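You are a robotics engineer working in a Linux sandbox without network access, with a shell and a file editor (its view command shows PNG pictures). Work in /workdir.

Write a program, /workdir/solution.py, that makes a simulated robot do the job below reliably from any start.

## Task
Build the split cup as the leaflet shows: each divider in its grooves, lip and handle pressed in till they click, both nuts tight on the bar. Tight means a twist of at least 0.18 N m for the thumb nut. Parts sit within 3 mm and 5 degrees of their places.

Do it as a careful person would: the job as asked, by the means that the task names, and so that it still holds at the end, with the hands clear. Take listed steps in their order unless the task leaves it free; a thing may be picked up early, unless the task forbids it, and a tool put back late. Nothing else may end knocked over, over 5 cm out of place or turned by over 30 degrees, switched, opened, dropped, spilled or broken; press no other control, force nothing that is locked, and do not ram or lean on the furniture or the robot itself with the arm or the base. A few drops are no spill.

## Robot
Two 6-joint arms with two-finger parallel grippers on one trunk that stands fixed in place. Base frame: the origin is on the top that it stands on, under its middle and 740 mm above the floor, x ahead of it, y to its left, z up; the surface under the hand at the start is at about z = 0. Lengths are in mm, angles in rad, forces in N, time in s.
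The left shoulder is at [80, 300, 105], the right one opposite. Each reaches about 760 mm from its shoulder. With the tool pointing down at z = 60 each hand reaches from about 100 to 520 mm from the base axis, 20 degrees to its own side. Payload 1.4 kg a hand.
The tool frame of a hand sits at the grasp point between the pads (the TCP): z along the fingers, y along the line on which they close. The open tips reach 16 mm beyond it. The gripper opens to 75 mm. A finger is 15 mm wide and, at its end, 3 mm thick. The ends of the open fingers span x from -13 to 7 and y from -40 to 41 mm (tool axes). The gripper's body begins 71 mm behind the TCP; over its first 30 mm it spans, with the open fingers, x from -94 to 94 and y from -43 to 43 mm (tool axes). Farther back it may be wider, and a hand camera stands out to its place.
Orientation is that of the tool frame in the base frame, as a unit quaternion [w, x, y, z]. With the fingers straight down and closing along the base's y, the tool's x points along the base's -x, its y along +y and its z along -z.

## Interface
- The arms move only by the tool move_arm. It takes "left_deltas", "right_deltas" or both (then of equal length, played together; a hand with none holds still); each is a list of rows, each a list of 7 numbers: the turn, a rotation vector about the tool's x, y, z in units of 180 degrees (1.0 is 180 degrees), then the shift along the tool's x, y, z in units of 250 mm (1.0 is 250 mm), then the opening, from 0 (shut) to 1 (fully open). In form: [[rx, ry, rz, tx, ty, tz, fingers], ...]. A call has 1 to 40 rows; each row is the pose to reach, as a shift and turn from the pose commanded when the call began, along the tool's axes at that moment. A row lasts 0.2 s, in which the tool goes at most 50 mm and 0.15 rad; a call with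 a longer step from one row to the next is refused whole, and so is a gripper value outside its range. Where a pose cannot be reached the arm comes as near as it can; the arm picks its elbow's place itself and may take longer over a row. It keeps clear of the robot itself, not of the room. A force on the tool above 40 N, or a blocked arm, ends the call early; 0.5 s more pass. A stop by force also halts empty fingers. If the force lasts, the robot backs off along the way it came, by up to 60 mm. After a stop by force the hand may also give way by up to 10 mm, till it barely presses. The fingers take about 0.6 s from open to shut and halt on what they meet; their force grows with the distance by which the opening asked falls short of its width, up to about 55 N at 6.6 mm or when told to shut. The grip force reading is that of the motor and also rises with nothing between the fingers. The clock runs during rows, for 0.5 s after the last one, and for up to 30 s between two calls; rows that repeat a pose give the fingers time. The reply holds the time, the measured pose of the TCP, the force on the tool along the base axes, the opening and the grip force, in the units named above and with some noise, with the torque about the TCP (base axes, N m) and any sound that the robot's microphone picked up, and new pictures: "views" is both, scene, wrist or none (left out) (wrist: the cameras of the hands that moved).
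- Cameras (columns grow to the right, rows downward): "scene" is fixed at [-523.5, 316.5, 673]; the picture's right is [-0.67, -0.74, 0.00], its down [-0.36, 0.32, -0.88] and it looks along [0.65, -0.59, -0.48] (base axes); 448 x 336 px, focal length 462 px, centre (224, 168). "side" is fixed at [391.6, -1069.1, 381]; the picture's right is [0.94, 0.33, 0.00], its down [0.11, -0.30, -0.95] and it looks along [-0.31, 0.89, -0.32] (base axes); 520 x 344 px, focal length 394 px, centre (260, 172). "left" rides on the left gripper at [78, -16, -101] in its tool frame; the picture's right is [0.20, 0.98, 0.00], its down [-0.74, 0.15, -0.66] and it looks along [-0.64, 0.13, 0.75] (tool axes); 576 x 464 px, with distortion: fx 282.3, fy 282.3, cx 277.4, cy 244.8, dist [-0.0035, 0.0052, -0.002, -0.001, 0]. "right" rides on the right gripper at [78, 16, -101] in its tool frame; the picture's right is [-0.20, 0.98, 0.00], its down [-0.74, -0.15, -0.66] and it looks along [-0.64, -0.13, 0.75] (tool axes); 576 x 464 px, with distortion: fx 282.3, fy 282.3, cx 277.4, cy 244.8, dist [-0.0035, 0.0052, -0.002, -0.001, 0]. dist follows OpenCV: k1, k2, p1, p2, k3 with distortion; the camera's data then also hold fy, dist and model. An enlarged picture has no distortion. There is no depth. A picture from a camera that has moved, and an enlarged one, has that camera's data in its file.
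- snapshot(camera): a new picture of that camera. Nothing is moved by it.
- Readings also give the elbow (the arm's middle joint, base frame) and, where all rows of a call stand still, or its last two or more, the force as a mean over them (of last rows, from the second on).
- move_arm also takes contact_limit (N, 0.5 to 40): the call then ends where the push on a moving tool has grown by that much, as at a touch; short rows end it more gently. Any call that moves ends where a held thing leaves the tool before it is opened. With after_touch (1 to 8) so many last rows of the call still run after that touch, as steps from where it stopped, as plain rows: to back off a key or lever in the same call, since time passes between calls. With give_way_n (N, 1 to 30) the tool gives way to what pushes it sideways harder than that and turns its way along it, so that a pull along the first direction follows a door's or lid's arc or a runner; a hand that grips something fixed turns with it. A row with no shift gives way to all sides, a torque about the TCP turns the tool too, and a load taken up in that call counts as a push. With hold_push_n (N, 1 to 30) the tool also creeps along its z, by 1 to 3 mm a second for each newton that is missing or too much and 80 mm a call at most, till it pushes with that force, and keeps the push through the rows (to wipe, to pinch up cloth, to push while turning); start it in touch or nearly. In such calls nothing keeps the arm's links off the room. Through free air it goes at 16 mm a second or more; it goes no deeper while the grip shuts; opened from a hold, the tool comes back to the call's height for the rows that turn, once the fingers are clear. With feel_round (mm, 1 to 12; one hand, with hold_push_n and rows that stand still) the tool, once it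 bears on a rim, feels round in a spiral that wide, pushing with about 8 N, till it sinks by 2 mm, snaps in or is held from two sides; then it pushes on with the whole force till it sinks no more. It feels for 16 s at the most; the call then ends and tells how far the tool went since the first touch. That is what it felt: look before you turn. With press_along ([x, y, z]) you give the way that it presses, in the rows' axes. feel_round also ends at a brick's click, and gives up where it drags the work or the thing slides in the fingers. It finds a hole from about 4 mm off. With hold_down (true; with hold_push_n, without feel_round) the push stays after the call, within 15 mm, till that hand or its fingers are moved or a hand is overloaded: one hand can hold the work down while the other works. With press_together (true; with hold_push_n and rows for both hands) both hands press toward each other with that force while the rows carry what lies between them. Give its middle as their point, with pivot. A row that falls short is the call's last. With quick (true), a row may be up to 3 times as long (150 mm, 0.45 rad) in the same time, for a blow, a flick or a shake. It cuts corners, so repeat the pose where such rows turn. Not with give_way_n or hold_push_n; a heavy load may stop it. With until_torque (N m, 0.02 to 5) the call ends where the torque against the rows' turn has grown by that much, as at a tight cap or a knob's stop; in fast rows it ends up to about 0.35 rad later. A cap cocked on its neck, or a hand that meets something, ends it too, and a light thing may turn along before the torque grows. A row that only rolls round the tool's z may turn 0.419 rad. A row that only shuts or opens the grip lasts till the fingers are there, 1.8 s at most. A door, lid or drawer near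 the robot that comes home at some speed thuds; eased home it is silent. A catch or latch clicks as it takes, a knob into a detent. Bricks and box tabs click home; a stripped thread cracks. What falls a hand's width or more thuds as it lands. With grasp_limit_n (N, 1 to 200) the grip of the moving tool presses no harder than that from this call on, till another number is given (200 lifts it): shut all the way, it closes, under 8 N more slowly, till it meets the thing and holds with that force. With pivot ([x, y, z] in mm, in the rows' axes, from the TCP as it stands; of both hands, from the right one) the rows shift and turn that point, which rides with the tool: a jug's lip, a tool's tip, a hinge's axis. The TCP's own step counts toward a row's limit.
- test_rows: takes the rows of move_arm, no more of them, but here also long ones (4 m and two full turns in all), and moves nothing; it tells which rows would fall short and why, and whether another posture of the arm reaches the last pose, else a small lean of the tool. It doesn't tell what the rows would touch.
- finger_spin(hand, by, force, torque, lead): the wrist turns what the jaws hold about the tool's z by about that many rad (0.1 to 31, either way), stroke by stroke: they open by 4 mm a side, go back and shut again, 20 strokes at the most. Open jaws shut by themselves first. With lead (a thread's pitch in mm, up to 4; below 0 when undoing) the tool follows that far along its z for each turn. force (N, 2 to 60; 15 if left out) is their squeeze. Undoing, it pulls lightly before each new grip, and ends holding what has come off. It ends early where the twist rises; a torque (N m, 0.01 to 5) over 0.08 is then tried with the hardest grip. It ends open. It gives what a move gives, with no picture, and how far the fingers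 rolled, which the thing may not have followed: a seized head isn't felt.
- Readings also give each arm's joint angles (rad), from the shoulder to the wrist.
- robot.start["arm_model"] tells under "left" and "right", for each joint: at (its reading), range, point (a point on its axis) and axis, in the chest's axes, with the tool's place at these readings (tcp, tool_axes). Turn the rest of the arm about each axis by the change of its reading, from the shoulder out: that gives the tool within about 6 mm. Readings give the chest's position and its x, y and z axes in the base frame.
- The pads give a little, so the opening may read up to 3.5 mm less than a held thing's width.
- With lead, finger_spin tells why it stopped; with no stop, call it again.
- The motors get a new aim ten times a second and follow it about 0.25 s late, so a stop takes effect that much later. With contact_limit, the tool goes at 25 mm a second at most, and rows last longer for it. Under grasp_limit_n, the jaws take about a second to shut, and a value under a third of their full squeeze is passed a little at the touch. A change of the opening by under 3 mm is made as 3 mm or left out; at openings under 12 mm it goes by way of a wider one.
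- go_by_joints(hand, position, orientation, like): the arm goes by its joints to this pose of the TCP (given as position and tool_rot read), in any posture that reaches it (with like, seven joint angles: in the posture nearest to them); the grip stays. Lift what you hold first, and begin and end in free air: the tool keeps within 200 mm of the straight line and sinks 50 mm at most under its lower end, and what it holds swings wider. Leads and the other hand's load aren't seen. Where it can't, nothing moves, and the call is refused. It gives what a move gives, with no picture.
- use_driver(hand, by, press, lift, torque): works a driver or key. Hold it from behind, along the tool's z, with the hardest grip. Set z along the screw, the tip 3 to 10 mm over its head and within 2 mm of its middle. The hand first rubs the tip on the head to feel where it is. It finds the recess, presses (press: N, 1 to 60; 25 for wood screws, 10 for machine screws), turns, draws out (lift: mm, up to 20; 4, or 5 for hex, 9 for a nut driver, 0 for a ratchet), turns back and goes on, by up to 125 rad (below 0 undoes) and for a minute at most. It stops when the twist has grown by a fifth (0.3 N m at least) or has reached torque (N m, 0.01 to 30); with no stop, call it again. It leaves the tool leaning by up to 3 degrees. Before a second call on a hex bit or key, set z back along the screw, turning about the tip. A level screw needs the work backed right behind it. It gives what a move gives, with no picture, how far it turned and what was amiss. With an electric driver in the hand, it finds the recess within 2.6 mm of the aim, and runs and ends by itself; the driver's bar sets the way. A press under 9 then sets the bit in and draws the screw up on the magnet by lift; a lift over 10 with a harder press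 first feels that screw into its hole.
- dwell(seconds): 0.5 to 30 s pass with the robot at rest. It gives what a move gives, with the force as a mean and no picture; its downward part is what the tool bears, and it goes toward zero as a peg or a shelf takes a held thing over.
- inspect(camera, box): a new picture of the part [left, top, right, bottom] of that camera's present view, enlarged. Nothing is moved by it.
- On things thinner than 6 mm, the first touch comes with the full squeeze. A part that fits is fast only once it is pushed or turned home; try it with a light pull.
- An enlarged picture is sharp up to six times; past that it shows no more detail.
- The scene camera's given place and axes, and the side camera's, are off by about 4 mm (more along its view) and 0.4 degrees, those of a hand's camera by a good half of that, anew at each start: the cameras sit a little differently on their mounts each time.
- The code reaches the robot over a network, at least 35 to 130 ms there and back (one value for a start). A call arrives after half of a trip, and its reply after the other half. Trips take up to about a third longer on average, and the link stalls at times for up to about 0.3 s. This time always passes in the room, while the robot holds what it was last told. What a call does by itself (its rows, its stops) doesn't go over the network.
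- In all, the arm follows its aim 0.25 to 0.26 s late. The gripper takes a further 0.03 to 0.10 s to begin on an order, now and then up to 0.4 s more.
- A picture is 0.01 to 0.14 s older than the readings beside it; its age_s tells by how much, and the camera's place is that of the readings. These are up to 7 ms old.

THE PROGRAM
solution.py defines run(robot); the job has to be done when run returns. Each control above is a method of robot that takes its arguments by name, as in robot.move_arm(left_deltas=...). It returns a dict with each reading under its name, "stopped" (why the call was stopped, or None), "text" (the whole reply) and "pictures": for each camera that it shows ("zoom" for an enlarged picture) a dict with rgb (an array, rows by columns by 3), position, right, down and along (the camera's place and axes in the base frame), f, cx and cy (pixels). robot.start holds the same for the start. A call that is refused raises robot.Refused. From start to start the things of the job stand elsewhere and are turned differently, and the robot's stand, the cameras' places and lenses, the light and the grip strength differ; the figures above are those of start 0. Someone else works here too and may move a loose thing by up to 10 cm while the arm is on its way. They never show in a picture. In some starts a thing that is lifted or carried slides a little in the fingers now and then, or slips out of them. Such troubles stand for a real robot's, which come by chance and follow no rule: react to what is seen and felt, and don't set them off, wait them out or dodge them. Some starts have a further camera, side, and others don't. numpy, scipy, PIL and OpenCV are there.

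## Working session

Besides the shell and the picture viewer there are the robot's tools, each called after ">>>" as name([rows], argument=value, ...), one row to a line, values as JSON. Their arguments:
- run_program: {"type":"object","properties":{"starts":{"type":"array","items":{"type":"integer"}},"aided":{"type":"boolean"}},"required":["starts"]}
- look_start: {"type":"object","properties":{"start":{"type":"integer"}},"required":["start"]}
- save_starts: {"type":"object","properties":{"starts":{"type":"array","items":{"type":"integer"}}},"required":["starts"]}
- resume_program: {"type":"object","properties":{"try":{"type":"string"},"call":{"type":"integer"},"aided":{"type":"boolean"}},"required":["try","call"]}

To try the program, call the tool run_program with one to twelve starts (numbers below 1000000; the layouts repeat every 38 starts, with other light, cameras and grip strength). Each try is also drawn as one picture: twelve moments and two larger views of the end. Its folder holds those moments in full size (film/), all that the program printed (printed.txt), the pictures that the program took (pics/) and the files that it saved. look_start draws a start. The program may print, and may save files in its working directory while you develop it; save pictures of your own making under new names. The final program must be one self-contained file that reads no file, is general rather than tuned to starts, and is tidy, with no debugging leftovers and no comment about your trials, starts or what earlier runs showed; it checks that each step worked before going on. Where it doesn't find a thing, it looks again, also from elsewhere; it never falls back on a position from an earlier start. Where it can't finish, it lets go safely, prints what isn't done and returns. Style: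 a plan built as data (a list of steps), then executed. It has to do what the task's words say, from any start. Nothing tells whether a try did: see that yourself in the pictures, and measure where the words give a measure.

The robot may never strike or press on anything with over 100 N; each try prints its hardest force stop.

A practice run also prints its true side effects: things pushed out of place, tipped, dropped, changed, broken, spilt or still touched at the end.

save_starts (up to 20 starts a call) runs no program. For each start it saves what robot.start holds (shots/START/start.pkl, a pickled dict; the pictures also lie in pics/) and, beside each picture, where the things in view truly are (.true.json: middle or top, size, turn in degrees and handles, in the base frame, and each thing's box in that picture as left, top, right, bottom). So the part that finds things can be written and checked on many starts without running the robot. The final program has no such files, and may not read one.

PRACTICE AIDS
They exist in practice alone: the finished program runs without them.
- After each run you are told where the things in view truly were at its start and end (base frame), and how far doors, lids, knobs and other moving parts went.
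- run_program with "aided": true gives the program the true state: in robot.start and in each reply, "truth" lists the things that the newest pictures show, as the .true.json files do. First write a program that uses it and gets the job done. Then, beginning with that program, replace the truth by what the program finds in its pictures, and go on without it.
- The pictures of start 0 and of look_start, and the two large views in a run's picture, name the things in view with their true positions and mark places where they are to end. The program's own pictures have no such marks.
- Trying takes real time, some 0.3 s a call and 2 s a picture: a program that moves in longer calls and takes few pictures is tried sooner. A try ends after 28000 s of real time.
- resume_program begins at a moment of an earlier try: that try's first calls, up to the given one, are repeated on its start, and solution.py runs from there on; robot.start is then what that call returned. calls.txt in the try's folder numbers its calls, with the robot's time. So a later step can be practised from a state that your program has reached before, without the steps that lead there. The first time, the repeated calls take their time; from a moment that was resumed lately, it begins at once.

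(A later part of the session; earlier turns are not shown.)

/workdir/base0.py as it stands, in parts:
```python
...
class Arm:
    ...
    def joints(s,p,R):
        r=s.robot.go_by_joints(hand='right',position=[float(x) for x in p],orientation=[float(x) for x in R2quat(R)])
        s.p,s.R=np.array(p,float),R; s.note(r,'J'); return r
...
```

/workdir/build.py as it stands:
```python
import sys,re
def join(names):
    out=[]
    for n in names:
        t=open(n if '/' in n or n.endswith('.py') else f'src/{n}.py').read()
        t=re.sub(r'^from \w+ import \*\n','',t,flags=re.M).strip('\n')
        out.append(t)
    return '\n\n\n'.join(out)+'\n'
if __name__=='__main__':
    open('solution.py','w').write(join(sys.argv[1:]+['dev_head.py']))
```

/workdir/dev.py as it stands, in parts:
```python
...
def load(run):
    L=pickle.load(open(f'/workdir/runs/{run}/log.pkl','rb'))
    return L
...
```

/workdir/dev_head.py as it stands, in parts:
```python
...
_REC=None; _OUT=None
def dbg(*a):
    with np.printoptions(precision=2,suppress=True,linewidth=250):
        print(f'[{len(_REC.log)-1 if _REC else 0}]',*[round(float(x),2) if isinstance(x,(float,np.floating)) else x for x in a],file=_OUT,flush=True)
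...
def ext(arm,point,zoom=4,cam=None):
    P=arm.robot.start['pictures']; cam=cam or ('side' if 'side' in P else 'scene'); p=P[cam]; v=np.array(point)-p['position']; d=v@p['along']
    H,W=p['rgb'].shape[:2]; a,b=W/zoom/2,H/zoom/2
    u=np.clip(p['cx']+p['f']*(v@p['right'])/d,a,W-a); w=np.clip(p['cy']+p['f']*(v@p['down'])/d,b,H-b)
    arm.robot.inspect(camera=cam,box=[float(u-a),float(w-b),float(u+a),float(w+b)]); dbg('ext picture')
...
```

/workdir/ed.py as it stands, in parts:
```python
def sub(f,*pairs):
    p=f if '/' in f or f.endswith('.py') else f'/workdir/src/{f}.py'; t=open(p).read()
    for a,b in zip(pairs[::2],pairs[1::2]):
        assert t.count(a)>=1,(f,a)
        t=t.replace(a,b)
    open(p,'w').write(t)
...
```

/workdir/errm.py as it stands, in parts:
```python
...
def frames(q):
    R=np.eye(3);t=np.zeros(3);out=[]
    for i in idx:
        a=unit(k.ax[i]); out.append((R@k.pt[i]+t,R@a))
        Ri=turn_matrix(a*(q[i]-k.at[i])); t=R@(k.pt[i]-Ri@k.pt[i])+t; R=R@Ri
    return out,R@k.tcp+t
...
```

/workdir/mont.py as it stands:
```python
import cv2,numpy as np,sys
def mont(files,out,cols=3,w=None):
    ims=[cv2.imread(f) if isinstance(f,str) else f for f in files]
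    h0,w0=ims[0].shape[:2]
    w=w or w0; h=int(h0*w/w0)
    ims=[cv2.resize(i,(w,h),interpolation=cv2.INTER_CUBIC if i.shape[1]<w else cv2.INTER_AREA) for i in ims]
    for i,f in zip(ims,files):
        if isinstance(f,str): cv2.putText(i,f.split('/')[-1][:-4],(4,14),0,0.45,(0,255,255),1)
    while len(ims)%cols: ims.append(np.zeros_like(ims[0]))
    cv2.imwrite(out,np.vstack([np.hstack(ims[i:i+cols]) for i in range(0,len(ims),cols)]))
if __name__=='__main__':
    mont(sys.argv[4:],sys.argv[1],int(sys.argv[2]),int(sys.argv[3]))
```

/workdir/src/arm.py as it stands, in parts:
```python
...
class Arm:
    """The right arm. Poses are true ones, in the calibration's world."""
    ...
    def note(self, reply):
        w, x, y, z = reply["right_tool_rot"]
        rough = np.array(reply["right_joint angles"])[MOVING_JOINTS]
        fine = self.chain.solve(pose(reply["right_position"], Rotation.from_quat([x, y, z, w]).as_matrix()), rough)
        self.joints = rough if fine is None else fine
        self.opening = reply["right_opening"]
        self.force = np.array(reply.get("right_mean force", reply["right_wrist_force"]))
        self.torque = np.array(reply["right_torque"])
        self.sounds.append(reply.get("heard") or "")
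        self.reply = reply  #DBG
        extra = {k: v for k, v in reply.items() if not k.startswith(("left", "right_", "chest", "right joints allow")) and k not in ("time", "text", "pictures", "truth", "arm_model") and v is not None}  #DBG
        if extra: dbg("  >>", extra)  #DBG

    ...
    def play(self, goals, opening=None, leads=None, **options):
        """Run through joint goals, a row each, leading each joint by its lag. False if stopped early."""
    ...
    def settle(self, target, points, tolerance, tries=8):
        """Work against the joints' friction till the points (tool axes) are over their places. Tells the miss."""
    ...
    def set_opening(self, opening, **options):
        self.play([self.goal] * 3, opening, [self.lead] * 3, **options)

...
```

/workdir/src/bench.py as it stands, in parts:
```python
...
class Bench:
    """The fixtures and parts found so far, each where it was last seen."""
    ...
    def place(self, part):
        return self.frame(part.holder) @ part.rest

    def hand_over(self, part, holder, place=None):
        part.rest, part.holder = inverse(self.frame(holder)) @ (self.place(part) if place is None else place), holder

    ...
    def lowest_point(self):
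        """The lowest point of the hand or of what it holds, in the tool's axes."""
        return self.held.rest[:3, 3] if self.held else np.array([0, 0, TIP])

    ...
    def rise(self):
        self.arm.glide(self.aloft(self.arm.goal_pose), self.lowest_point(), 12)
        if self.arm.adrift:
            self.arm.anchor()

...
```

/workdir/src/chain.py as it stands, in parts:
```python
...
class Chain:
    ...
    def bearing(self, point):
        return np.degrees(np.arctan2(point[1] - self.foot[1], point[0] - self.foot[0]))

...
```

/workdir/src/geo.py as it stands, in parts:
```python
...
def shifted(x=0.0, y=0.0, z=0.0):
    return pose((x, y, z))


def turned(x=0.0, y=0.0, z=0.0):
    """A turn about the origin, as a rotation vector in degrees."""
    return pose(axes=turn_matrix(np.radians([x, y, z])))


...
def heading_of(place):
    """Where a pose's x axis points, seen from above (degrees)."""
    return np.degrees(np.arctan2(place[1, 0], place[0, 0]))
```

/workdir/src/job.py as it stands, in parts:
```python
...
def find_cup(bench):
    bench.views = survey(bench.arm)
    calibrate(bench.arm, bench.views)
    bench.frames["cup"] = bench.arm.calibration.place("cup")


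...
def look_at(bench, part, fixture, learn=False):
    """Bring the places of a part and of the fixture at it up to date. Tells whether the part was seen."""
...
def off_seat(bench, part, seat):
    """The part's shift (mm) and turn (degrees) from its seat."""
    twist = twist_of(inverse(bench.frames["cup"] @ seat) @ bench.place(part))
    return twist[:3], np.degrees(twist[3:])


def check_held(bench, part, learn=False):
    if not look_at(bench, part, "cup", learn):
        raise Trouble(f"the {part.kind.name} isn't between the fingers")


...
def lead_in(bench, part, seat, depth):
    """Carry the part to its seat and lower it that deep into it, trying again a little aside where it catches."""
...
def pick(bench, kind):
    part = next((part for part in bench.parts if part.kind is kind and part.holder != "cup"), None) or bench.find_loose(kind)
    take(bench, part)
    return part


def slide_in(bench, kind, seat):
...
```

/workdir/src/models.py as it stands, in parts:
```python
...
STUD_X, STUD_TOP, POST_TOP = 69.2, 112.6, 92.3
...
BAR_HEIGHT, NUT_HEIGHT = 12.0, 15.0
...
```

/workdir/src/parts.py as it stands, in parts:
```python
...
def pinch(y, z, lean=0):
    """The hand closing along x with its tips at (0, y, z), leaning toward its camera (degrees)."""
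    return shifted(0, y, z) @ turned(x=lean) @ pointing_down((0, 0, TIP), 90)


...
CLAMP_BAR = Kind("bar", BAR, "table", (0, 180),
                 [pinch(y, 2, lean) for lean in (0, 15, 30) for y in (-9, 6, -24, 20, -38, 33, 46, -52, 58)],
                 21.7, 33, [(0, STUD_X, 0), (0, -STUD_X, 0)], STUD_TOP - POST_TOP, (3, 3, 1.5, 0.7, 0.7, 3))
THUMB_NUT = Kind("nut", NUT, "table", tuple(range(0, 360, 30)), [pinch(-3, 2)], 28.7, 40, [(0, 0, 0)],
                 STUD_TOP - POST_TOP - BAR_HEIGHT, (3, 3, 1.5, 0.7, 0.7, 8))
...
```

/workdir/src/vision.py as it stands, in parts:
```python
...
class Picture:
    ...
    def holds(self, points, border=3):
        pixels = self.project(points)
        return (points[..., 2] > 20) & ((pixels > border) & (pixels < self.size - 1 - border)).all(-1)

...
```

```bash
cd /workdir && cat src/shapes.py src/models.py src/survey.py src/calibration.py
```

```text
from geo import *

# ---------------------------------------------------------------- shapes, as their edges


def box(x0, x1, y0, y1, z0, z1):
    return np.array([[x, y, z] for x in (x0, x1) for y in (y0, y1) for z in (z0, z1)], float)


def rounded_box(x0, x1, y0, y1, z0, z1, radius):
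    core = box(x0 + radius, x1 - radius, y0 + radius, y1 - radius, z0 + radius, z1 - radius)
    outward = np.sign(core - core.mean(0)) * radius
    return np.vstack([core + outward * np.roll([1, 0.36, 0.36], k) for k in range(3)])


def peg(half_x, half_y, height, taper):
    """An upright box on the origin whose foot narrows by the taper's x and y over its z."""
    x, y = half_x - taper[0], half_y - taper[1]
    return np.vstack([box(-half_x, half_x, -half_y, half_y, taper[2], height), rectangle(-x, x, -y, y, 0)[:4]])


def prism(outline, x0, x1):
    return np.array([[x, y, z] for x in (x0, x1) for y, z in outline], float)


def ring(radius, z, x=0.0, y=0.0, corners=24, lobe=0.0):
    angle = np.linspace(0, 2 * np.pi, corners + 1)
    radius = radius * (1 - lobe * np.cos(12 * angle))
    return np.c_[x + radius * np.cos(angle), y + radius * np.sin(angle), np.full(corners + 1, z)]


def rectangle(x0, x1, y0, y1, z):
    return np.array([[x0, y0, z], [x1, y0, z], [x1, y1, z], [x0, y1, z], [x0, y0, z]], float)


class Shape:
    """Points along the edges of a rigid thing, and the convex solids that may hide them.

    Sharp solids show their creases and outline, smooth ones their outline only, and blocks
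    just hide. Wires are lines that show wherever nothing is in front of them.
    """

    def __init__(self, sharp=(), smooth=(), blocks=(), wires=(), spacing=2.0):
        self.pieces = (sharp, smooth, blocks, wires)
        solids = [*sharp, *smooth, *blocks]
        self.corners = np.vstack([*solids, *wires])
        self.volumes = []
        edges = [(a, b, np.zeros(3), np.zeros(3), True) for wire in wires for a, b in zip(wire, wire[1:])]
        for index, corners in enumerate(solids):
            hull = ConvexHull(corners)
            distinct = np.unique(hull.equations.round(4), axis=0, return_index=True)[1]
            middle = corners.mean(0)
            self.volumes.append((hull.equations[distinct], middle, np.linalg.norm(corners - middle, axis=1).max()))
            if index < len(sharp) + len(smooth):
                edges += self.hull_edges(hull, index < len(sharp))
        samples = []
        for a, b, left, right, crease in edges:
            count = max(round(np.linalg.norm(b - a) / spacing + 0.2), 4 if crease and left.any() else 0)
            samples += [[*(a + (b - a) * (k + 0.5) / count), *unit(b - a), *left, *right, crease] for k in range(count)]
        samples = np.array(samples).reshape(-1, 13)
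        self.points, self.directions, self.left, self.right = np.split(samples[:, :12], 4, axis=1)
        self.crease = samples[:, 12] > 0
        self.middle = (self.points if len(samples) else self.corners).mean(0)

    @staticmethod
    def hull_edges(hull, sharp):
        normals, edges = hull.equations[:, :3], []
        for face, (triangle, neighbours) in enumerate(zip(hull.simplices, hull.neighbors)):
            for corner, other in enumerate(neighbours):
                bend = normals[face] @ normals[other]
                if other > face and bend < 0.9999:
                    a, b = hull.points[np.delete(triangle, corner)]
                    edges.append((a, b, normals[face], normals[other], sharp and bend < 0.8))
        return edges

    def hides(self, eye, points, margin=-0.03):
        """Which points have one of the solids, grown by the margin, between them and the eye."""
        hidden, rays = np.zeros(len(points), bool), points - eye
        directions = unit(rays)
        for planes, middle, radius in self.volumes:
            offset = middle - eye
            passing = offset @ offset - (directions @ offset) ** 2 < (radius + 2 * max(margin, 0)) ** 2
            near = np.flatnonzero(passing & ~hidden)
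            if len(near):
                slope = rays[near] @ planes[:, :3].T
                slope[np.abs(slope) < 1e-9] = 1e-9
                crossing = (margin - planes[:, :3] @ eye - planes[:, 3]) / slope
                enters = np.where(slope < 0, crossing, 0).max(1).clip(0)
                hidden[near] = enters < np.where(slope > 0, crossing, 1).min(1).clip(None, 1)
        return hidden

    def distance(self, points):
        """About how far points lie outside the solids; below zero inside."""
        return np.min([(points @ planes[:, :3].T + planes[:, 3]).max(1) for planes, _, _ in self.volumes], axis=0)

    def seen_from(self, eye):
        toward = eye - self.points
        left, right = (toward * self.left).sum(1), (toward * self.right).sum(1)
        showing = np.flatnonzero((left * right < 0) | ((left >= 0) & self.crease))
        return showing[~self.hides(eye, self.points[showing])]


def assembled(placed):
    """One shape from pairs of a shape and its place."""
    return Shape(*([apply(place, piece) for shape, place in placed for piece in shape.pieces[kind]] for kind in range(4)))
from shapes import *

# ---------------------------------------------------------------- the hand and the things of the job

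TIP = 16.5
CAMERA_MOUNT = pose((76.47, 15.91, -99.84), turn_matrix((-0.5148, -0.6328, 1.6895)))

RIM, FLOOR, GROOVE_PITCH = 76.3, 10.3, 19.0
STUD_X, STUD_TOP, POST_TOP = 69.2, 112.6, 92.3
DIVIDER_SHOULDER, DIVIDER_TOP = 66.0, 82.0
BOARD_TOP, RAIL_TOP = 6.0, 30.0
RACK_SLOTS = (-80, -40, 0, 40, 80)
BAR_HEIGHT, NUT_HEIGHT = 12.0, 15.0


def on_both_fingers(points, opening):
    return [(np.array(points, float) + [0, opening / 2, 0]) * [1, side, 1] for side in (1, -1)]


def finger_outline(opening):
    """The fingers' outline as the hand's camera sees it."""
    outer = [(3.5, 18, -35.8), (3.26, 7.54, -10.5), (2.95, 2.84, 16.2), (3.2, 1.6, 16.5), (2.68, 0, 16.5)]
    inner = [(-8.3, 0, 16.55), (-25.4, 0, -4.8), (-55.7, 2.7, -35.8)] if opening > 45 else []
    return Shape(wires=on_both_fingers(outer + inner, opening), spacing=1.0)


@lru_cache(maxsize=None)
def hand_shape(opening, with_camera=False):
    levels = [(TIP, 3, -8.5, 3), (-10.5, 3.5, -31, 7.6), (-36, 4, -56, 18.5), (-71, 5, -92, 27)]
    corners = [(x, y, z) for z, front, back, thick in levels for x in (front, back) for y in (0, thick)]
    fingers = [piece for first in (0, 4, 8) for piece in on_both_fingers(corners[first:first + 8], opening)]
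    return Shape(blocks=[*fingers, box(-94, 8, -45, 45, -180, -68), *[box(8, 98, -12, 42, -125, -82)] * with_camera])


def cup_shape():
    angles = np.linspace(0, 2 * np.pi, 25)
    wall = [np.array([(r * np.cos(a), r * np.sin(a), z) for z in (BOARD_TOP, RIM)
                      for r, a in ((56.4, a0), (56.4, a1), (58.75, a0), (58.75, (a0 + a1) / 2), (58.75, a1))])
            for a0, a1 in zip(angles - 0.005, angles[1:] + 0.005)]
    sharp = [box(-95, 95, -70, 70, 0, BOARD_TOP), box(-8.4, 8.4, 58, 76, 42.3, 72.1),
             box(-15.5, 15.5, -68.4, -56.6, 46.4, 71.2)]
    smooth, wires = [], [ring(58.8, RIM, corners=96), ring(55.9, RIM, corners=96)]
    blocks = [*wall, np.vstack([ring(57, BOARD_TOP), ring(57, FLOOR)])]
    for side in (1, -1):
        sharp.append(box(side * 58, side * 78.7, -8.8, 8.8, BOARD_TOP, POST_TOP))
        smooth.append(np.vstack([ring(r, z, side * STUD_X, corners=16)
                                 for r, z in ((4, POST_TOP - 1), (4, STUD_TOP - 1), (3, STUD_TOP))]))
        blocks.append(box(side * 66, side * 88, -20, 20, BOARD_TOP, 22))
        for groove in range(-2, 3):
            end = (49.3, 45.5, 33.2)[abs(groove)]
            for x in groove * GROOVE_PITCH + np.array([-4.55, -3.2, 3.2, 4.55]):
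                wires.append(np.array([(x, side * end, RIM), (x, side * np.sqrt(55.9 ** 2 - x * x), RIM)]))
    return Shape(sharp, smooth, blocks, wires)


def rack_shape():
    rails = [box(x + side * 1.4, x + side * 7.8, -25, 25, BOARD_TOP, RAIL_TOP) for x in RACK_SLOTS for side in (1, -1)]
    return Shape([box(-94, 94, -39, 39, 0, BOARD_TOP), *rails])


def stand_shape():
    return Shape([box(-65, 65, -45, 45, 0, BOARD_TOP), box(-46.6, -23.4, -33.7, -10.5, BOARD_TOP, 60.3),
                  box(16.5, 53.5, 0, 16, BOARD_TOP, 43)])


def divider_shape(half_width):
    tab = [(15, DIVIDER_SHOULDER - 1), (15, DIVIDER_TOP - 3), (12, DIVIDER_TOP)]
    return Shape([peg(1.25, half_width, DIVIDER_SHOULDER, (0.6, 3, 6)),
                  prism(tab + [(-y, z) for y, z in tab], -1.25, 1.25)], spacing=1.5)


def lip_shape():
    wall = [(8, 27), (8, 42.4), (-24, 42.4), (-28.1, 33.4), (-5, 26.8)]
    floor = [(8, 27), (8, 29.1), (-28.1, 33.6), (-28.1, 33.4), (-5, 26.8)]
    return Shape([prism(wall, 18, 20.5), prism(wall, -20.5, -18), prism(floor, -18.5, 18.5),
                  peg(12, 2, 27.5, (2, 1.2, 4))], spacing=1.2)


def handle_shape():
    return Shape([peg(5, 5, 27, (1.5, 1.5, 4))], spacing=1.2,
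                 smooth=[rounded_box(-7.8, 7.8, -7.8, 51.7, 25.7, 39.9, 2.9),
                         rounded_box(-7.8, 7.8, 38, 51.7, -22, 39, 2.9)])


def bar_shape():
    holes = [ring(4.85, BAR_HEIGHT, y=side * STUD_X) for side in (1, -1)]
    return Shape([box(-10.85, 10.85, -82.8, 82.8, 0, BAR_HEIGHT)], wires=holes, spacing=1.5)


def nut_shape():
    return Shape(blocks=[np.vstack([ring(13.9, 0), ring(13.9, NUT_HEIGHT - 0.8)])], spacing=1.0,
                 wires=[ring(14.5, NUT_HEIGHT - 0.8, corners=96, lobe=0.034), ring(4.3, NUT_HEIGHT),
                        ring(14.5, 0.8, corners=96, lobe=0.034)])


TRUNK = Shape(smooth=[np.vstack([ring(28, 0), ring(28, 350)])], spacing=8)
CUP, RACK, STAND = cup_shape(), rack_shape(), stand_shape()
LIP, HANDLE, BAR, NUT = lip_shape(), handle_shape(), bar_shape(), nut_shape()
WIDE, MEDIUM, NARROW = divider_shape(55.3), divider_shape(51.4), divider_shape(39.2)
FULL_RACK = Shape(RACK.pieces[0], blocks=[box(x - 3, x + 3, -half, half, BOARD_TOP, BOARD_TOP + top) for x in RACK_SLOTS
                                          for half, top in ((56, DIVIDER_SHOULDER), (16, DIVIDER_TOP))])
LIP_IN_STAND = shifted(35.06, 8.5, 18.4) @ turned(x=2)
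HANDLE_IN_STAND = shifted(-35, -22.9, 35.2) @ turned(x=-3.06)
FULL_STAND = assembled([(STAND, np.eye(4)), (LIP, LIP_IN_STAND), (HANDLE, HANDLE_IN_STAND)])
from arm import *

# ---------------------------------------------------------------- getting one's bearings

SURVEY_HEIGHT = 175.0
SURVEY_RINGS = ((205, 0), (170, 90), (320, 0))  # reach, and the camera's heading off the arm's own
SURVEY_BEARINGS = (-70, -42, -14, 14, 42, 70)
TEAL = (160, 215, 0.3)


def teal_patch(view):
    """The width (pixels) of the broadest teal patch in a view, and the spot on the table under it."""
    mask = cv2.morphologyEx(hue_mask(view.pictures[0].rgb, *TEAL), cv2.MORPH_OPEN, np.ones((5, 5), np.uint8))
    mask = cv2.morphologyEx(mask, cv2.MORPH_CLOSE, np.ones((15, 15), np.uint8))
    depth = cv2.distanceTransform(np.pad(mask, 1), cv2.DIST_L2, 5)[1:-1, 1:-1]
    v, u = np.unravel_index(depth.argmax(), depth.shape)
    return 2 * depth.max(), view.ground_point((u, v), 62) * [1, 1, 0]


def first_sight_of_cup(view):
    """The cup in a view whose camera may still be centimetres and degrees off."""
    spot = teal_patch(view)[1]
    ray = unit(spot + [0, 0, 62] - view.camera[:3, 3])
    guesses = [view.slide_onto_edges(CUP, pose(spot + ray * depth) @ turned(z=heading), 20)
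               for heading in range(0, 180, 10) for depth in (-20, -7, 7, 20)]
    rough = best_of(view.fit(CUP, guess.place @ turned(z=flip), (20, 20, 20, 5, 5, 10), reaches=(6, 4, 3, 2, 1))
                    for guess in sorted(guesses, key=lambda match: -match.quality)[:8] for flip in (0, 180))
    return best_of(view.locate(CUP, rough.place @ turned(z=flip), (5, 5, 5, 2.5, 2.5, 2.5), tries=8) for flip in (0, 180))


def look_round(arm, reach, turn):
    views = []
    for bearing in SURVEY_BEARINGS:
        arm.swing_to(arm.reachable_joints(pointing_down(arm.chain.around(bearing, reach, SURVEY_HEIGHT), bearing + turn)), 3)
        arm.set_opening(3)
        views.append(arm.look())
    return views


def survey(arm):
    """Learn how the camera sits on the hand, and look round the table from above."""
    arm.glide(shifted(z=max(5.0, 160 - arm.pose[2, 3])) @ arm.pose)
    arm.anchor()
    quality = 0.0
    for bearing in SURVEY_BEARINGS:
        arm.swing_to(arm.reachable_joints(pointing_down(arm.chain.around(bearing, SURVEY_RINGS[0][0], SURVEY_HEIGHT), bearing)))
        arm.set_opening(FULL_OPENING)
        quality = arm.calibration.learn_mount(arm.look(apply(arm.pose, finger_outline(FULL_OPENING).points)), quality)
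        dbg("mount", quality)  #DBG
        if quality > 0.9:
            break
    if quality < 0.6:
        raise Trouble("the hand's camera doesn't show the fingers")
    return look_round(arm, *SURVEY_RINGS[0])


def calibrate(arm, views):
    """Find the cup, and look at it from several sides to learn the arm's errors."""
    calibration = arm.calibration
    for view in sorted(views, key=lambda view: -teal_patch(view)[0])[:3]:
        match = first_sight_of_cup(view)
        dbg("cup first", match.quality, match.place[:3, 3])  #DBG
        if match.quality > 0.5:
            calibration.learn("cup", CUP, view, match.place)
            break
    else:
        raise Trouble("the cup isn't to be seen")
    for turn, back, height, pitch, roll in ((75, 10, 165, 0, 0), (50, 10, 165, 0, -18), (0, 10, 170, -18, 0),
                                            (0, 20, 150, 0, 18), (-55, 0, 160, 12, 0), (-100, 10, 165, 0, 0)):
        centre = calibration.place("cup")[:3, 3]
        heading = turned(z=arm.chain.bearing(centre) + turn)
        target = pose(centre + [0, 0, RIM]) @ heading @ turned(roll, pitch) @ shifted(-back, 0, height - RIM) @ DOWN
        arm.swing_to(arm.reachable_joints(target))
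        arm.set_opening(3)
        view = arm.look(apply(calibration.place("cup"), CUP.points))
        match = view.locate(CUP, calibration.place("cup"), (4, 4, 4, 2, 2, 2), reach=20, tries=6)
        dbg("cup", match.quality, g6(calibration.place("cup") @ shifted(z=70), match.place @ shifted(z=70)))  #DBG
        if match.quality > 0.5:
            calibration.learn("cup", CUP, view, match.place)
    for view in views:
        calibration.posed(view)
from chain import *
from vision import *

# ---------------------------------------------------------------- where the hand truly is


class Calibration:
    """How the true hand differs from its readings, learnt from sightings of things that stand still.

    Its world has the table's top at z = 0 and otherwise follows the base frame.
    """

    # Joint offsets, sag per N m, shift and tilt of the arm's foot, shift and tilt of the hand.
    SPREAD = np.r_[np.radians([0.01, 2.5, 2.5, 2.5, 2.5, 2.5]), np.radians([0.001, 0.2, 0.2, 0.5, 0.5, 0.001]),
                   0.01, 0.01, 8, np.radians([1.5, 1.5, 0.01]), 1, 1, 1, np.radians([0.3, 0.3, 0.3])]

    def __init__(self, chain):
        self.chain = chain
        self.mount = CAMERA_MOUNT
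        self.errors = np.zeros(len(self.SPREAD))
        self.spots = {}
        self.sightings = []

    def hand(self, joints, errors=None):
        errors = (self.errors if errors is None else errors) * self.SPREAD
        true_joints = joints + errors[:6] + errors[6:12] * self.chain.weight_torques(joints)
        foot = pose(self.chain.foot)
        return foot @ nudge(errors[12:18]) @ inverse(foot) @ self.chain.tool(true_joints) @ nudge(errors[18:])

    def posed(self, view):
        view.hand = self.hand(view.joints)
        view.camera = view.hand @ self.mount
        return view

    def place(self, name):
        return self.upright(self.spots[name])

    @staticmethod
    def upright(spot):
        return shifted(spot[0], spot[1]) @ turned(z=spot[2])

    def learn_mount(self, view, best_so_far=0.0):
        """Find the camera's place on the hand from the outline of the fingers. Tells how well it fits."""
        own = View(view.pictures, view.joints, view.opening, np.eye(4), CAMERA_MOUNT, own_fingers_hide=False)
        match = own.locate(finger_outline(view.opening), np.eye(4), (4, 3, 4, 0.25, 0.25, 0.25), reach=8, tries=8)
        if match.quality > best_so_far:
            self.mount = inverse(match.place) @ CAMERA_MOUNT
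        return max(match.quality, best_so_far)

    def learn(self, name, shape, view, place):
        self.spots.setdefault(name, np.r_[place[:2, 3], heading_of(place)])
        self.sightings.append((name, view.joints, inverse(view.camera) @ place @ pose(shape.middle), pose(shape.middle)))
        names, joints, seen, middles = zip(*self.sightings)
        which = [list(self.spots).index(name) for name in names]
        joints, seen, count = np.array(joints), self.mount @ np.array(seen), len(self.errors)

        def misfit(values):
            found = self.hand(joints, values[:count]) @ seen
            known = np.array([self.upright(spot) for spot in values[count:].reshape(-1, 3)])[which] @ middles
            turns = Rotation.from_matrix(found[:, :3, :3] @ known[:, :3, :3].transpose(0, 2, 1)).as_rotvec()
            gaps = np.c_[(found - known)[:, :3, 3] / 0.6, np.degrees(turns) / 0.25]
            gaps *= (1 + (gaps ** 2).sum(1, keepdims=True) / 16) ** -0.3
            return np.r_[gaps.ravel(), values[:count]]

        values = least_squares(misfit, np.r_[self.errors, np.ravel(list(self.spots.values()))], max_nfev=25, ftol=1e-4).x
        self.errors = values[:count]
        self.spots = dict(zip(self.spots, values[count:].reshape(-1, 3)))
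```

```bash
cd /workdir && cat src/vision.py; cat dev.py ext.py ed.py; tail -25 runs/017_start1/debug.txt; ls runs/017_start1
```

```text
from models import *

# ---------------------------------------------------------------- finding shapes in pictures

EDGE_DIRECTIONS = 8


class Picture:
    """A picture with its lens. Points are given in the camera's axes."""

    def __init__(self, data):
        self.rgb = np.ascontiguousarray(data["rgb"], np.uint8)
        self.size = np.array(self.rgb.shape[1::-1])
        self.focal = np.array([data["f"], data.get("fy", data["f"])])
        self.centre = np.array([data["cx"], data["cy"]]) - 0.5
        self.distortion = data.get("dist")
        self.tones = cv2.GaussianBlur(20 * np.sqrt(self.rgb.astype(np.float32) + 10), (0, 0), 0.6)
        self.slopes = slope_tensor(self.tones)
        self.grain = max(1.5, 1.8 * np.sqrt(np.quantile(self.slopes[::4, ::4, ::2].sum(-1), 0.35)))

    def project(self, points):
        flat = points[..., :2] / np.maximum(points[..., 2:], 1)
        if self.distortion is not None:
            k1, k2, p1, p2, k3 = self.distortion
            x, y = flat[..., 0].clip(-2, 2), flat[..., 1].clip(-2, 2)
            r = x * x + y * y
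            flat = flat * (1 + r * (k1 + r * (k2 + r * k3)))[..., None] + np.stack(
                [2 * p1 * x * y + p2 * (r + 2 * x * x), p1 * (r + 2 * y * y) + 2 * p2 * x * y], -1)
        return flat * self.focal + self.centre

    def ray(self, pixel):
        return unit(np.r_[(np.asarray(pixel) - self.centre) / self.focal, 1])

    def holds(self, points, border=3):
        pixels = self.project(points)
        return (points[..., 2] > 20) & ((pixels > border) & (pixels < self.size - 1 - border)).all(-1)

    def nearest_edges(self, pixels, normals, reach):
        """How far along each normal the likeliest edge lies (pixels), and whether there is one."""
        steps = np.arange(-np.ceil(2.5 * reach) - 1, np.ceil(2.5 * reach) + 2)
        slopes = sample(self.slopes, pixels[:, None] + steps[:, None] * normals[:, None])
        across, along = slopes_for(slopes, normals[:, :1], normals[:, 1:])
        inner = across[:, 1:-1]
        peaks = (inner >= across[:, :-2]) & (inner > across[:, 2:]) & (inner > self.grain)
        peaks &= inner > 1.7 * along[:, 1:-1]
        best = (peaks * np.sqrt(inner) * np.exp(-0.5 * (steps[1:-1] / reach) ** 2)).argmax(1)
        rows = np.arange(len(best))
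        before, top, after = (across[rows, best + k] for k in range(3))
        fraction = 0.5 * (before - after) / np.minimum(before - 2 * top + after, -1e-6)
        return steps[best + 1] + fraction.clip(-0.5, 0.5), peaks[rows, best]


def sample(image, pixels):
    return cv2.remap(image, pixels.astype(np.float32), None, cv2.INTER_LINEAR, borderMode=cv2.BORDER_REPLICATE)


def slope_tensor(tones):
    x, y = cv2.Sobel(tones, -1, 1, 0) / 8, cv2.Sobel(tones, -1, 0, 1) / 8
    return np.dstack([(x * x).sum(-1), (x * y).sum(-1), (y * y).sum(-1)])


def slopes_for(tensor, x, y):
    """The change of colour along a direction, and at right angles to it."""
    across = tensor[..., 0] * x * x + 2 * tensor[..., 1] * x * y + tensor[..., 2] * y * y
    return np.sqrt(across.clip(0)), np.sqrt((tensor[..., 0] + tensor[..., 2] - across).clip(0))


def edge_maps(tensor, strong):
    """For each direction of the normal, how clearly an edge runs near each pixel (0 to 1)."""
    maps = []
    for angle in np.arange(EDGE_DIRECTIONS) * np.pi / EDGE_DIRECTIONS:
        across, along = slopes_for(tensor, float(np.cos(angle)), float(np.sin(angle)))
        clear = ((across - 1.5 * along) / (across + strong)).clip(0).astype(np.float32)
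        maps.append(cv2.GaussianBlur(cv2.dilate(clear, np.ones((2, 2), np.uint8)), (0, 0), 1.0))
    return maps


def direction_index(normals):
    return np.round(np.arctan2(normals[:, 1], normals[:, 0]) / np.pi * EDGE_DIRECTIONS).astype(int) % EDGE_DIRECTIONS


@dataclass
class Match:
    """Where a shape was found, and what share of its edges in view showed there."""
    place: np.ndarray
    quality: float = 0.0
    length: int = 0


def best_of(matches):
    return max(matches, key=lambda match: match.quality)


@dataclass
class View:
    """Pictures taken from one pose of the hand. Blockers are pairs of a shape and its place."""
    pictures: list
    joints: np.ndarray
    opening: float
    hand: np.ndarray = None
    camera: np.ndarray = None
    own_fingers_hide: bool = True
    maps: list = None

    def unblocked(self, points, blockers=()):
        clear = np.ones(len(points), bool)
        grown = [(shape, place, 0.3) for shape, place in blockers]
        if self.own_fingers_hide:
            grown.append((hand_shape(round(self.opening)), self.hand, 0.8))
        for shape, place, margin in grown:
            into = inverse(place)
            clear[clear] = ~shape.hides(apply(into, self.camera[:3, 3]), apply(into, points[clear]), margin)
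        return clear

    def showing(self, shape, place, blockers=()):
        chosen = shape.seen_from(apply(inverse(place), self.camera[:3, 3]))
        return chosen[self.unblocked(apply(place, shape.points[chosen]), blockers)]

    def drawn(self, shape, place, chosen, picture):
        """Those of the chosen edge points that fall in the picture, their pixels and normals."""
        seen = inverse(self.camera) @ place
        chosen = chosen[picture.holds(apply(seen, shape.points[chosen]))]
        pixels = picture.project(apply(seen, shape.points[chosen]))
        along = unit(picture.project(apply(seen, shape.points[chosen] + 0.1 * shape.directions[chosen])) - pixels)
        return chosen, pixels, along[:, ::-1] * [-1, 1]

    def ground_point(self, pixel, height):
        ray = self.camera[:3, :3] @ self.pictures[0].ray(pixel)
        return self.camera[:3, 3] + ray * (height - self.camera[2, 3]) / min(ray[2], -0.05)

    def slide_onto_edges(self, shape, place, reach, blockers=()):
        """The shape moved sideways in the first picture, by up to reach (mm), to where most edges agree."""
        picture = self.pictures[0]
        _, pixels, normals = self.drawn(shape, place, self.showing(shape, place, blockers), picture)
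        if len(pixels) < 12:
            return Match(place)
        self.maps = self.maps or edge_maps(picture.slopes, 2 * picture.grain)
        distance = np.linalg.norm(apply(place, shape.middle) - self.camera[:3, 3])
        span = int(reach * picture.focal[0] / distance) + 1
        scores, directions = np.zeros((2 * span + 1, 2 * span + 1)), direction_index(normals)
        for direction in np.unique(directions):
            padded = np.pad(self.maps[direction], span)
            for u, v in pixels[directions == direction].round().astype(int):
                scores += padded[v:v + 2 * span + 1, u:u + 2 * span + 1]
        shift = np.array(np.unravel_index(scores.argmax(), scores.shape))[::-1] - span
        move = (picture.ray(pixels.mean(0) + shift) - picture.ray(pixels.mean(0))) * distance
        return Match(pose(self.camera[:3, :3] @ move) @ place, scores.max() / len(pixels), len(pixels))

    def fit(self, shape, start, slack, blockers=(), reaches=(2, 1, 0.5), expected=None):
        """Pull a shape onto the edges near it.

        The slack tells how far it may lie from where it is expected: three shifts (mm) and three
        turns about its middle (degrees), in its own axes.
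        """
        middle = pose(shape.middle)
        place, expected = start @ middle, (start if expected is None else expected) @ middle
        stiffness = np.diag(np.r_[slack[:3], np.radians(slack[3:])] ** -2.0)
        visible = self.showing(shape, start, blockers)
        for reach in reaches:
            pairs = [self.paired(shape, place @ inverse(middle), visible, picture, reach) for picture in self.pictures]
            points, planes, found, pixel_size = (np.concatenate(column) for column in zip(*pairs))
            if found.sum() < 8:
                return Match(start)
            points, scale = points - shape.middle, np.maximum(0.5 * reach, 0.5 * pixel_size)
            for _ in range(5):
                seen = inverse(self.camera) @ place
                misses, normals = (apply(seen, points) * planes).sum(1), planes @ seen[:3, :3]
                jacobian = np.c_[normals, np.cross(points, normals)]
                weighted = jacobian.T * (0.2 * found / (scale + misses ** 2 / scale) ** 2)
                pull = stiffness @ twist_of(inverse(place) @ expected) - weighted @ misses
                place = place @ nudge(np.linalg.solve(stiffness + weighted @ jacobian, pull))
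        agreeing = found * np.exp(-(misses / np.maximum(0.6, pixel_size)) ** 2)
        return Match(place @ inverse(middle), agreeing.mean(), len(found))

    def paired(self, shape, place, visible, picture, reach):
        """Edge points, each with the plane through the camera in which its edge was seen."""
        chosen, pixels, normals = self.drawn(shape, place, visible, picture)
        if not len(chosen):
            return np.zeros((0, 3)), np.zeros((0, 3)), np.zeros(0, bool), np.zeros(0)
        points = apply(inverse(self.camera) @ place, shape.points[chosen])
        pixel_size = points[:, 2] / picture.focal[0]
        offsets, found = picture.nearest_edges(pixels, normals, max(1.2, reach / pixel_size.mean()))
        flat = points[:, :2] / points[:, 2:] + normals * offsets[:, None] / picture.focal
        return shape.points[chosen], unit(np.c_[normals, -(normals * flat).sum(1)]), found, pixel_size

    def locate(self, shape, expected, slack, blockers=(), reach=6, tries=4):
        """The best of several fits from places round the expected one."""
        chance = np.random.default_rng(0)
        spread = np.r_[slack[:3], np.radians(slack[3:])]
        middle = pose(shape.middle)
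        starts = [expected]
        for attempt in range(tries):
            varied = expected @ middle @ nudge(chance.normal(size=6) * spread * min(attempt, 0.7)) @ inverse(middle)
            starts.append(self.slide_onto_edges(shape, varied, reach, blockers).place if reach else varied)
        best = best_of(self.fit(shape, start, slack, blockers, (2.5, 1.5, 1, 0.5), expected) for start in starts)
        return self.fit(shape, best.place, slack, blockers, (1, 0.5, 0.3), expected)

    def from_above(self, grid, height):
        """The picture laid onto a level plane, and where on that plane it shows anything."""
        points = np.dstack([*grid, np.full_like(grid[0], height)])
        seen = apply(inverse(self.camera), points)
        valid = self.pictures[0].holds(seen)
        valid[valid] = self.unblocked(points[valid])
        valid = cv2.erode(valid.astype(np.uint8), np.ones((5, 5), np.uint8))
        return sample(self.pictures[0].tones, self.pictures[0].project(seen)), valid

    def search(self, shape, rest, centre, radius, headings, count, step=2.0):
        """Likely places of a shape that rests, turned to any of the headings, near the centre."""
        level = shape.seen_from(apply(inverse(rest), (3, 2, 3000)))
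        level = level[np.abs(shape.directions[level] @ rest[2, :3]) < 0.3]
        level = level[np.linspace(0, len(level) - 1, min(len(level), 160)).astype(int)]
        points, directions = apply(rest, shape.points[level]), shape.directions[level] @ rest[:3, :3].T
        layers = np.round(points[:, 2] / 3) * 3
        span, border = int(radius / step), int(np.linalg.norm(points[:, :2], axis=1).max() / step) + 2
        ticks = np.arange(-span - border, span + border + 1) * step
        grid, maps = np.meshgrid(centre[0] + ticks, centre[1] + ticks), {}
        for height in np.unique(layers):
            tones, valid = self.from_above(grid, height)
            maps[height] = edge_maps(slope_tensor(tones) * valid[..., None], 3 * self.pictures[0].grain)
        best, best_heading = np.zeros((2, 2 * span + 1, 2 * span + 1), np.float32)
        for heading in headings:
            cells = (apply(turned(z=heading), points)[:, :2] / step).round().astype(int) + border
            scores = np.zeros_like(best)
            for (u, v), height, index in zip(cells, layers, direction_index(apply(turned(z=heading + 90), directions))):
                scores += maps[height][index][v:v + 2 * span + 1, u:u + 2 * span + 1]
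            best_heading[scores > best] = heading
            best = np.maximum(best, scores)
        matches = []
        while len(matches) < count and best.max() > 0.15 * len(points):
            v, u = np.unravel_index(best.argmax(), best.shape)
            place = shifted(centre[0] + (u - span) * step, centre[1] + (v - span) * step) @ turned(z=best_heading[v, u])
            matches.append(Match(place @ rest, best[v, u] / len(points)))
            cv2.circle(best, (int(u), int(v)), 7, 0, -1)
        return matches


def hue_mask(rgb, low, high, saturation):
    """Pixels with a hue (degrees) in the range and at least that saturation (0 to 1)."""
    hsv = cv2.cvtColor(cv2.GaussianBlur(rgb, (0, 0), 1).astype(np.float32) / 255, cv2.COLOR_RGB2HSV)
    return ((hsv[..., 0] > low) & (hsv[..., 0] < high) & (hsv[..., 1] > saturation)).astype(np.uint8)
import sys,pickle,time,glob; sys.path.insert(0,'/workdir/src')
from calibration import *
from mont import mont
np.set_printoptions(precision=2,suppress=True,linewidth=220)
def load(run):
    L=pickle.load(open(f'/workdir/runs/{run}/log.pkl','rb'))
    return L
def unpack(v): return dict(v,rgb=cv2.imdecode(np.frombuffer(v['rgb'],np.uint8),1))
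def readq(ch,r):
    t=r['right_tool_rot']; return ch.solve(pose(r['right_position'],Rotation.from_quat(t[1:]+t[:1]).as_matrix()),np.array(r['right_joint angles'])[MOVING_JOINTS])
def views(run):
    L=load(run); ch=Chain(L[0][2]); V={}
    for i,(n,kw,r) in enumerate(L):
        if 'right_position' in r: last=r
        for k in ('right','zoom'):
            if k in r.get('pictures',{}): V[i]=View([Picture(unpack(r['pictures'][k]))],readq(ch,last),last['right_opening'])
    return ch,V,L
def draw(view,items,k=0,scale=2,blockers=(),gamma=1):
    pic=view.pictures[k]; im=cv2.resize(cv2.LUT(pic.rgb[:,:,::-1],(255*(np.arange(256)/255)**gamma).astype(np.uint8)),None,fx=scale,fy=scale,interpolation=cv2.INTER_CUBIC)
    for j,(shape,place) in enumerate(items):
        c,px,n=view.drawn(shape,place,view.showing(shape,place,[*blockers,*items[:j],*items[j+1:]]),pic)
        for p in (px+.5)*scale-.5: cv2.circle(im,tuple((p*16).astype(int).tolist()),18,[(255,0,255),(0,255,0),(0,255,255),(255,0,0)][j%4],-1,cv2.LINE_AA,4)
    return im
def g6(a,b):
    g=gap_between(a,b); return np.r_[g[:3],np.degrees(g[3:])]
def prep(run):
    ch,V,L=views(run); cal=Calibration(ch); cal.learn_mount(V[sorted(V)[1]])
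    for v in V.values(): v.hand=np.eye(4); v.camera=cal.mount
    return V
def t6(a,b): return twist_of(inverse(a)@b)*[1,1,1,57.3,57.3,57.3]
def fits(run):
    import models; L=load(run); F=pickle.load(open(f'/workdir/runs/{run}/fits.pkl','rb'))
    for f in F:
        f['mk']=lambda f=f:View([Picture(unpack(list(L[i][2]['pictures'].values())[0])) for i in range(f['call']-f['n']+1,f['call']+1)],None,f['opening'],f['hand'],f['camera'])
        f['sh']=getattr(models,f['shape']); f['bl']=[(getattr(models,n),p) for n,p in f['blockers']]
    return F
# python ext.py run out cols w idx...
from dev import *
run,out,cols,w,*idx=sys.argv[1:]; L=load(run); fs=[]
for i in idx:
    for k,v in L[int(i)][2]['pictures'].items():
        f=f'/tmp/{i}_{k}.png'; cv2.imwrite(f,unpack(v)['rgb'][:,:,::-1]); fs.append(f)
import subprocess; subprocess.run(['python','mont.py',out,cols,w,*fs])
def sub(f,*pairs):
    p=f if '/' in f or f.endswith('.py') else f'/workdir/src/{f}.py'; t=open(p).read()
    for a,b in zip(pairs[::2],pairs[1::2]):
        assert t.count(a)>=1,(f,a)
        t=t.replace(a,b)
    open(p,'w').write(t)
def cut(f,start,end,new):
    p=f'/workdir/src/{f}.py'; t=open(p).read(); a=t.index(start); b=t.index(end,a+1) if end else len(t)
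    open(p,'w').write(t[:a]+new+t[b:])
[200]   holds [ inf  inf  inf  inf 1.94 0.2  7.02 5.   5.   0.06 1.43 2.64] heading -4.07
[214]   resting nut 0.92 [ 0.21 -1.05 -0.47 -0.08  0.05  0.4 ]
[215]   settle 0 0.89
[221]   settle 4 0.51
[222]   grip 28.6 [ 0.73 -0.43 -0.39 -0.09 -0.25  0.1 ]
[223]   held nut 0.91 [-0.1  -0.19 -0.44  0.07 -0.   -0.03] slid 0.92 [-0.    0.45 -1.36  0.22 -0.   -0.  ]
[223]   way out 180.04 [0. 0. 7.]
[232]   held nut 0.7 [-0.04 -0.09 -0.04 -0.27  0.   -0.02] slid 0.7 [-0.03 -0.11 -0.05 -0.35 -0.   -0.  ]
[232]   fixture cup 0.78 [-1.19  0.48 -0.2  -0.17 -0.22  0.24]
[237]   settle 4 0.41
[239]   held nut 0.68 [-0.02 -0.08 -0.05 -0.3  -0.01 -0.01] slid 0.68 [-0.03 -0.21  0.05 -0.48 -0.01 -0.  ]
[239]   fixture cup 0.78 [ 0.1  -0.78 -0.33  0.09  0.   -0.21]
[239]   lined up 1.46 [ 0.59  1.34 14.33] [-0.02  0.01  0.36]
[245]   settle 5 0.35
[247]   held nut 0.65 [-0.01 -0.74 -0.48 -0.04  0.02 -0.06] slid 0.65 [-0.01 -2.7   1.17 -2.93 -0.   -0.01]
[247]   fixture cup 0.79 [ 0.54 -0.1   0.39 -0.23 -0.15 -0.2 ]
[247]   lined up 0.7 [-0.57 -0.41  9.84] [ 0.81 -0.09  0.16]
[248]   entered [0.5  1.1  8.44] [ 0.04 -0.27  0.03] [7.7 1.2 3.2]
[250]   held nut 0.67 [ 0.07 -0.64 -0.54 -0.16  0.03 -0.05] slid 0.65 [ 0.   -1.62  0.2  -1.77  0.   -0.01]
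[250]   fixture cup 0.79 [-0.16  1.16 -0.15 -0.03 -0.1   0.3 ]
[250] on [-0.19 -0.18  8.4 ] [ 0.   -0.2  -0.26]
[251] ext picture
[252] turn 0 -60 True [ 0.39 -1.36  7.81 -0.19 -0.1   0.49] lag [-2.02  5.    1.71 -4.32  0.39 13.48] [-2.6 -1.6  0.8] [0.27 0.1  0.06]
[253] turn 0 -120 True [ 0.94  0.47  7.69  0.03 -0.37  0.02] lag [-3.51 -1.65 11.67 -6.31 -2.42  3.97] [6.5 0.7 3.7] [0.16 0.14 0.08]
[254] turn 0 -180 True [-0.32  1.41  7.48  0.42  0.24  0.19] lag [-2.4  -0.41 10.49 -6.28 -0.39  7.93] [11.2  1.7  6.1] [-0.22  0.33  0.12]
calls.txt
debug.txt
film
film.png
fits.pkl
log.pkl
pics
printed.txt
solution.py
```

```bash
cd /workdir && python - <<'E'
from ed import *
sub('parts','[pinch(-3, 2)], 28.7','[pinch(-0.5, 4)], 28.7')
import pickle
L=pickle.load(open('runs/017_start1/log.pkl','rb'))
print(L[0][2]['arm_model']['right']['range'])
print(L[254][2]['text'][:1500])
print([t for t in L[251][2].get('truth',[])][:3])
E
cat > exp/nut1.py <<'E'
def run(robot):
    arm=Arm(robot); bench=Bench(arm); find_cup(bench)
    slide_in(bench,CLAMP_BAR,shifted(z=POST_TOP)@turned(z=90))
    part=pick(bench,THUMB_NUT); seat=shifted(STUD_X,0,POST_TOP+BAR_HEIGHT); cup=bench.frames['cup']
    seat=seat@turned(z=arm.chain.bearing((cup@seat)[:3,3])+105-90-heading_of(cup))
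    lead_in(bench,part,seat,3); check_held(bench,part); dbg('on',*off_seat(bench,part,seat),arm.goal,part.rest[:3,3]); ext(arm,bench.place(part)[:3,3],10)
    hold=THUMB_NUT.holds[0]; foot=bench.lowest_point(); r0=arm.goal[5]
    def tr(): return [{k:v for k,v in t.items() if k in('centre','turn','turn_deg')} for t in _REC.log[-1][2].get('truth',[]) if ('nut' in t['name'] and t['centre'][2]>50) or t['name'].endswith('cup')]
    def roll(a,step,**o):
        n=int(abs(a-arm.goal[5])/step)+1; G=np.tile(arm.goal,(n,1)); G[:,5]=np.linspace(arm.goal[5],a,n+1)[1:]
        return arm.play(G,leads=[arm.lead*[1,1,1,1,1,0]]*n,**o)
    for stroke in range(16):
        h=off_seat(bench,part,seat)[0][2]
        n=2 if h>1.6 else 50; ok=True
        for k in range(1,n+1):
            ok=roll(r0+np.radians(210)*k/n,.12)
            lag=(arm.goal+arm.lead-arm.joints)*1000
            dbg('turn',stroke,k,ok,off_seat(bench,part,seat)[0],'lag',lag[5],arm.torque[2])
            if lag[5]>20: ok=False
            if not ok: break
        if not ok:
            a=arm.joints[5]
            for l in (.01,.02,.03,.04,.05,.06,.08,.1,.12,.15,.2,.25,.3,.35,.4):
                roll(a+l,.01); dbg('twist',l,(arm.joints[5]-a),(arm.goal+arm.lead-arm.joints)*1000,arm.torque,arm.opening)
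                if l in(.04,.1,.2,.4): ext(arm,bench.place(part)[:3,3],4); dbg(tr())
            roll(arm.joints[5],.03)
        arm.set_opening(38); bench.hand_over(part,'cup')
        if not ok: break
        roll(r0,.14); arm.set_opening(38); part.rest=seat@shifted(z=h-.8)
        seen=look_at(bench,part,'cup'); dbg('nut',seen,*off_seat(bench,part,seat),tr())
        if stroke in(0,3): ext(arm,bench.place(part)[:3,3],10)
        if not seen: return
        arm.settle(bench.frames['cup']@seat@shifted(*off_seat(bench,part,seat)[0])@hold,foot,.7); arm.set_opening(0); dbg('grip',arm.opening); bench.hand_over(part,'hand')
    bench.rise(); ext(arm,bench.place(part)[:3,3],10); dbg(tr())
E
python build.py $(cat LIB) exp/nut1.py
```

```text
[[-2.58309, 3.01942], [-1.53589, 2.05949], [0.0, 0.0], [0.03491, 3.05433], [-1.53589, 1.53589], [0.03491, 3.10669], [-2.05949, 2.05949]]
time: 286.9
left_position: [397.8, 295.7, 123.7]
left_tool_rot: [-0.009, 0.0, 1.0, -0.004]
left_wrist_force: [0.5, 0.0, -0.6]
left_torque: [0.0, -0.01, 0.01]
left_opening: 75.1
left_grip_force: 0.1
left_joint angles: [0.009, 0.45, 0.0, 1.279, 1.429, 1.564, 0.007]
left_elbow: [195.0, 299.0, 343.0]
right_position: [365.3, -204.4, 130.4]
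right_tool_rot: [-0.031, 0.4, 0.916, -0.017]
right_wrist_force: [11.2, 1.7, 6.1]
right_torque: [-0.22, 0.33, 0.12]
right_opening: 28.6
right_grip_force: 55.4
right_joint angles: [0.183, 0.332, 0.0, 1.424, 1.456, 1.564, 1.007]
right_elbow: [164.1, -281.3, 354.9]
right joints allow a turn about the tool's z of: [1.047, -3.142]
chest position: [0.1, 0.0, 105.2]
chest axes: [[1.0, 0.0, 0.0], [0.0, 1.0, 0.0], [0.0, 0.0, 1.0]]
[{'name': 'narrow divider', 'centre': [254.0, -425.0, 47.0], 'size': [78.0, 2.0, 82.0], 'yaw': -90.0, 'tilt': 1, 'foot_top_z': [6.0, 88.0]}, {'name': 'medium divider', 'centre': [374.0, -425.0, 47.0], 'size': [103.0, 2.0, 82.0], 'yaw': -90.0, 'tilt': 1, 'foot_top_z': [6.0, 88.0]}, {'name': 'wide divider', 'centre': [336.0, -425.0, 47.0], 'size': [111.0, 2.0, 82.0], 'yaw': -90.0, 'tilt': 1, 'foot_top_z': [6.0, 88.0]}]
```

>>> run_program(starts=[1], aided=true)

```text
start 1: the program ran to its end; ended at 236 s after 219 calls; force stops 0; side effects: none; picture: runs/018_start1/film.png
truly, at the start (base frame, mm): narrow divider middle [254.0, -425.0, 47.0], turned -90.0 degrees; medium divider middle [374.0, -425.0, 47.0], turned -90.0 degrees; wide divider middle [336.0, -425.0, 47.0], turned -90.0 degrees; medium divider middle [216.0, -425.0, 47.0], turned -90.0 degrees; narrow divider middle [294.0, -425.0, 47.0], turned -90.0 degrees; clamp bar middle [273.0, -68.0, 6.0], turned -98.0 degrees; thumb nut middle [230.0, -545.0, 8.0], turned -63.0 degrees; thumb nut middle [159.0, -443.0, 8.0], turned -104.0 degrees; cup handle middle [231.0, 50.0, 42.0], turned -90.0 degrees; pouring lip middle [301.0, 48.0, 39.0], turned -90.0 degrees; scraper middle [278.0, -630.0, 61.0], turned -90.0 degrees; scraper middle [338.0, -630.0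, 61.0], turned -90.0 degrees; beaker middle [253.0, -730.0, 45.0], turned -90.0 degrees; flat stick middle [235.0, 505.0, 109.0], turned 180.0 degrees; drip glass middle [218.0, 505.0, 50.0], turned -90.0 degrees; paddle middle [363.0, -730.0, 83.0], turned -90.0 degrees
truly, at the end (base frame, mm): narrow divider middle [254.0, -425.0, 47.0], turned -90.0 degrees; medium divider middle [374.0, -425.0, 47.0], turned -90.0 degrees; wide divider middle [336.0, -425.0, 47.0], turned -90.0 degrees; medium divider middle [216.0, -425.0, 47.0], turned -90.0 degrees; narrow divider middle [294.0, -425.0, 47.0], turned -90.0 degrees; clamp bar middle [294.0, -200.0, 99.0], turned -90.0 degrees; thumb nut middle [364.0, -201.0, 119.0], turned -98.0 degrees; thumb nut middle [159.0, -443.0, 8.0], turned -104.0 degrees; cup handle middle [231.0, 50.0, 42.0], turned -90.0 degrees; pouring lip middle [301.0, 48.0, 39.0], turned -90.0 degrees; split cup middle [295.0, -197.0, 59.0], turned -90.0 degrees; flat stick middle [235.0, 505.0, 109.0], turned 180.0 degrees; leaflet middle [567.0, -125.0, 133.0], turned -76.0 degrees; drip glass middle [218.0, 505.0, 50.0], turned -90.0 degrees; spout cap middle [153.0, 435.0, 11.0], turned -90.0 degrees; spout middle [78.0, 450.0, 26.0], turned -90.0 degrees
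cpu 9 calls 220 pictures 53
```

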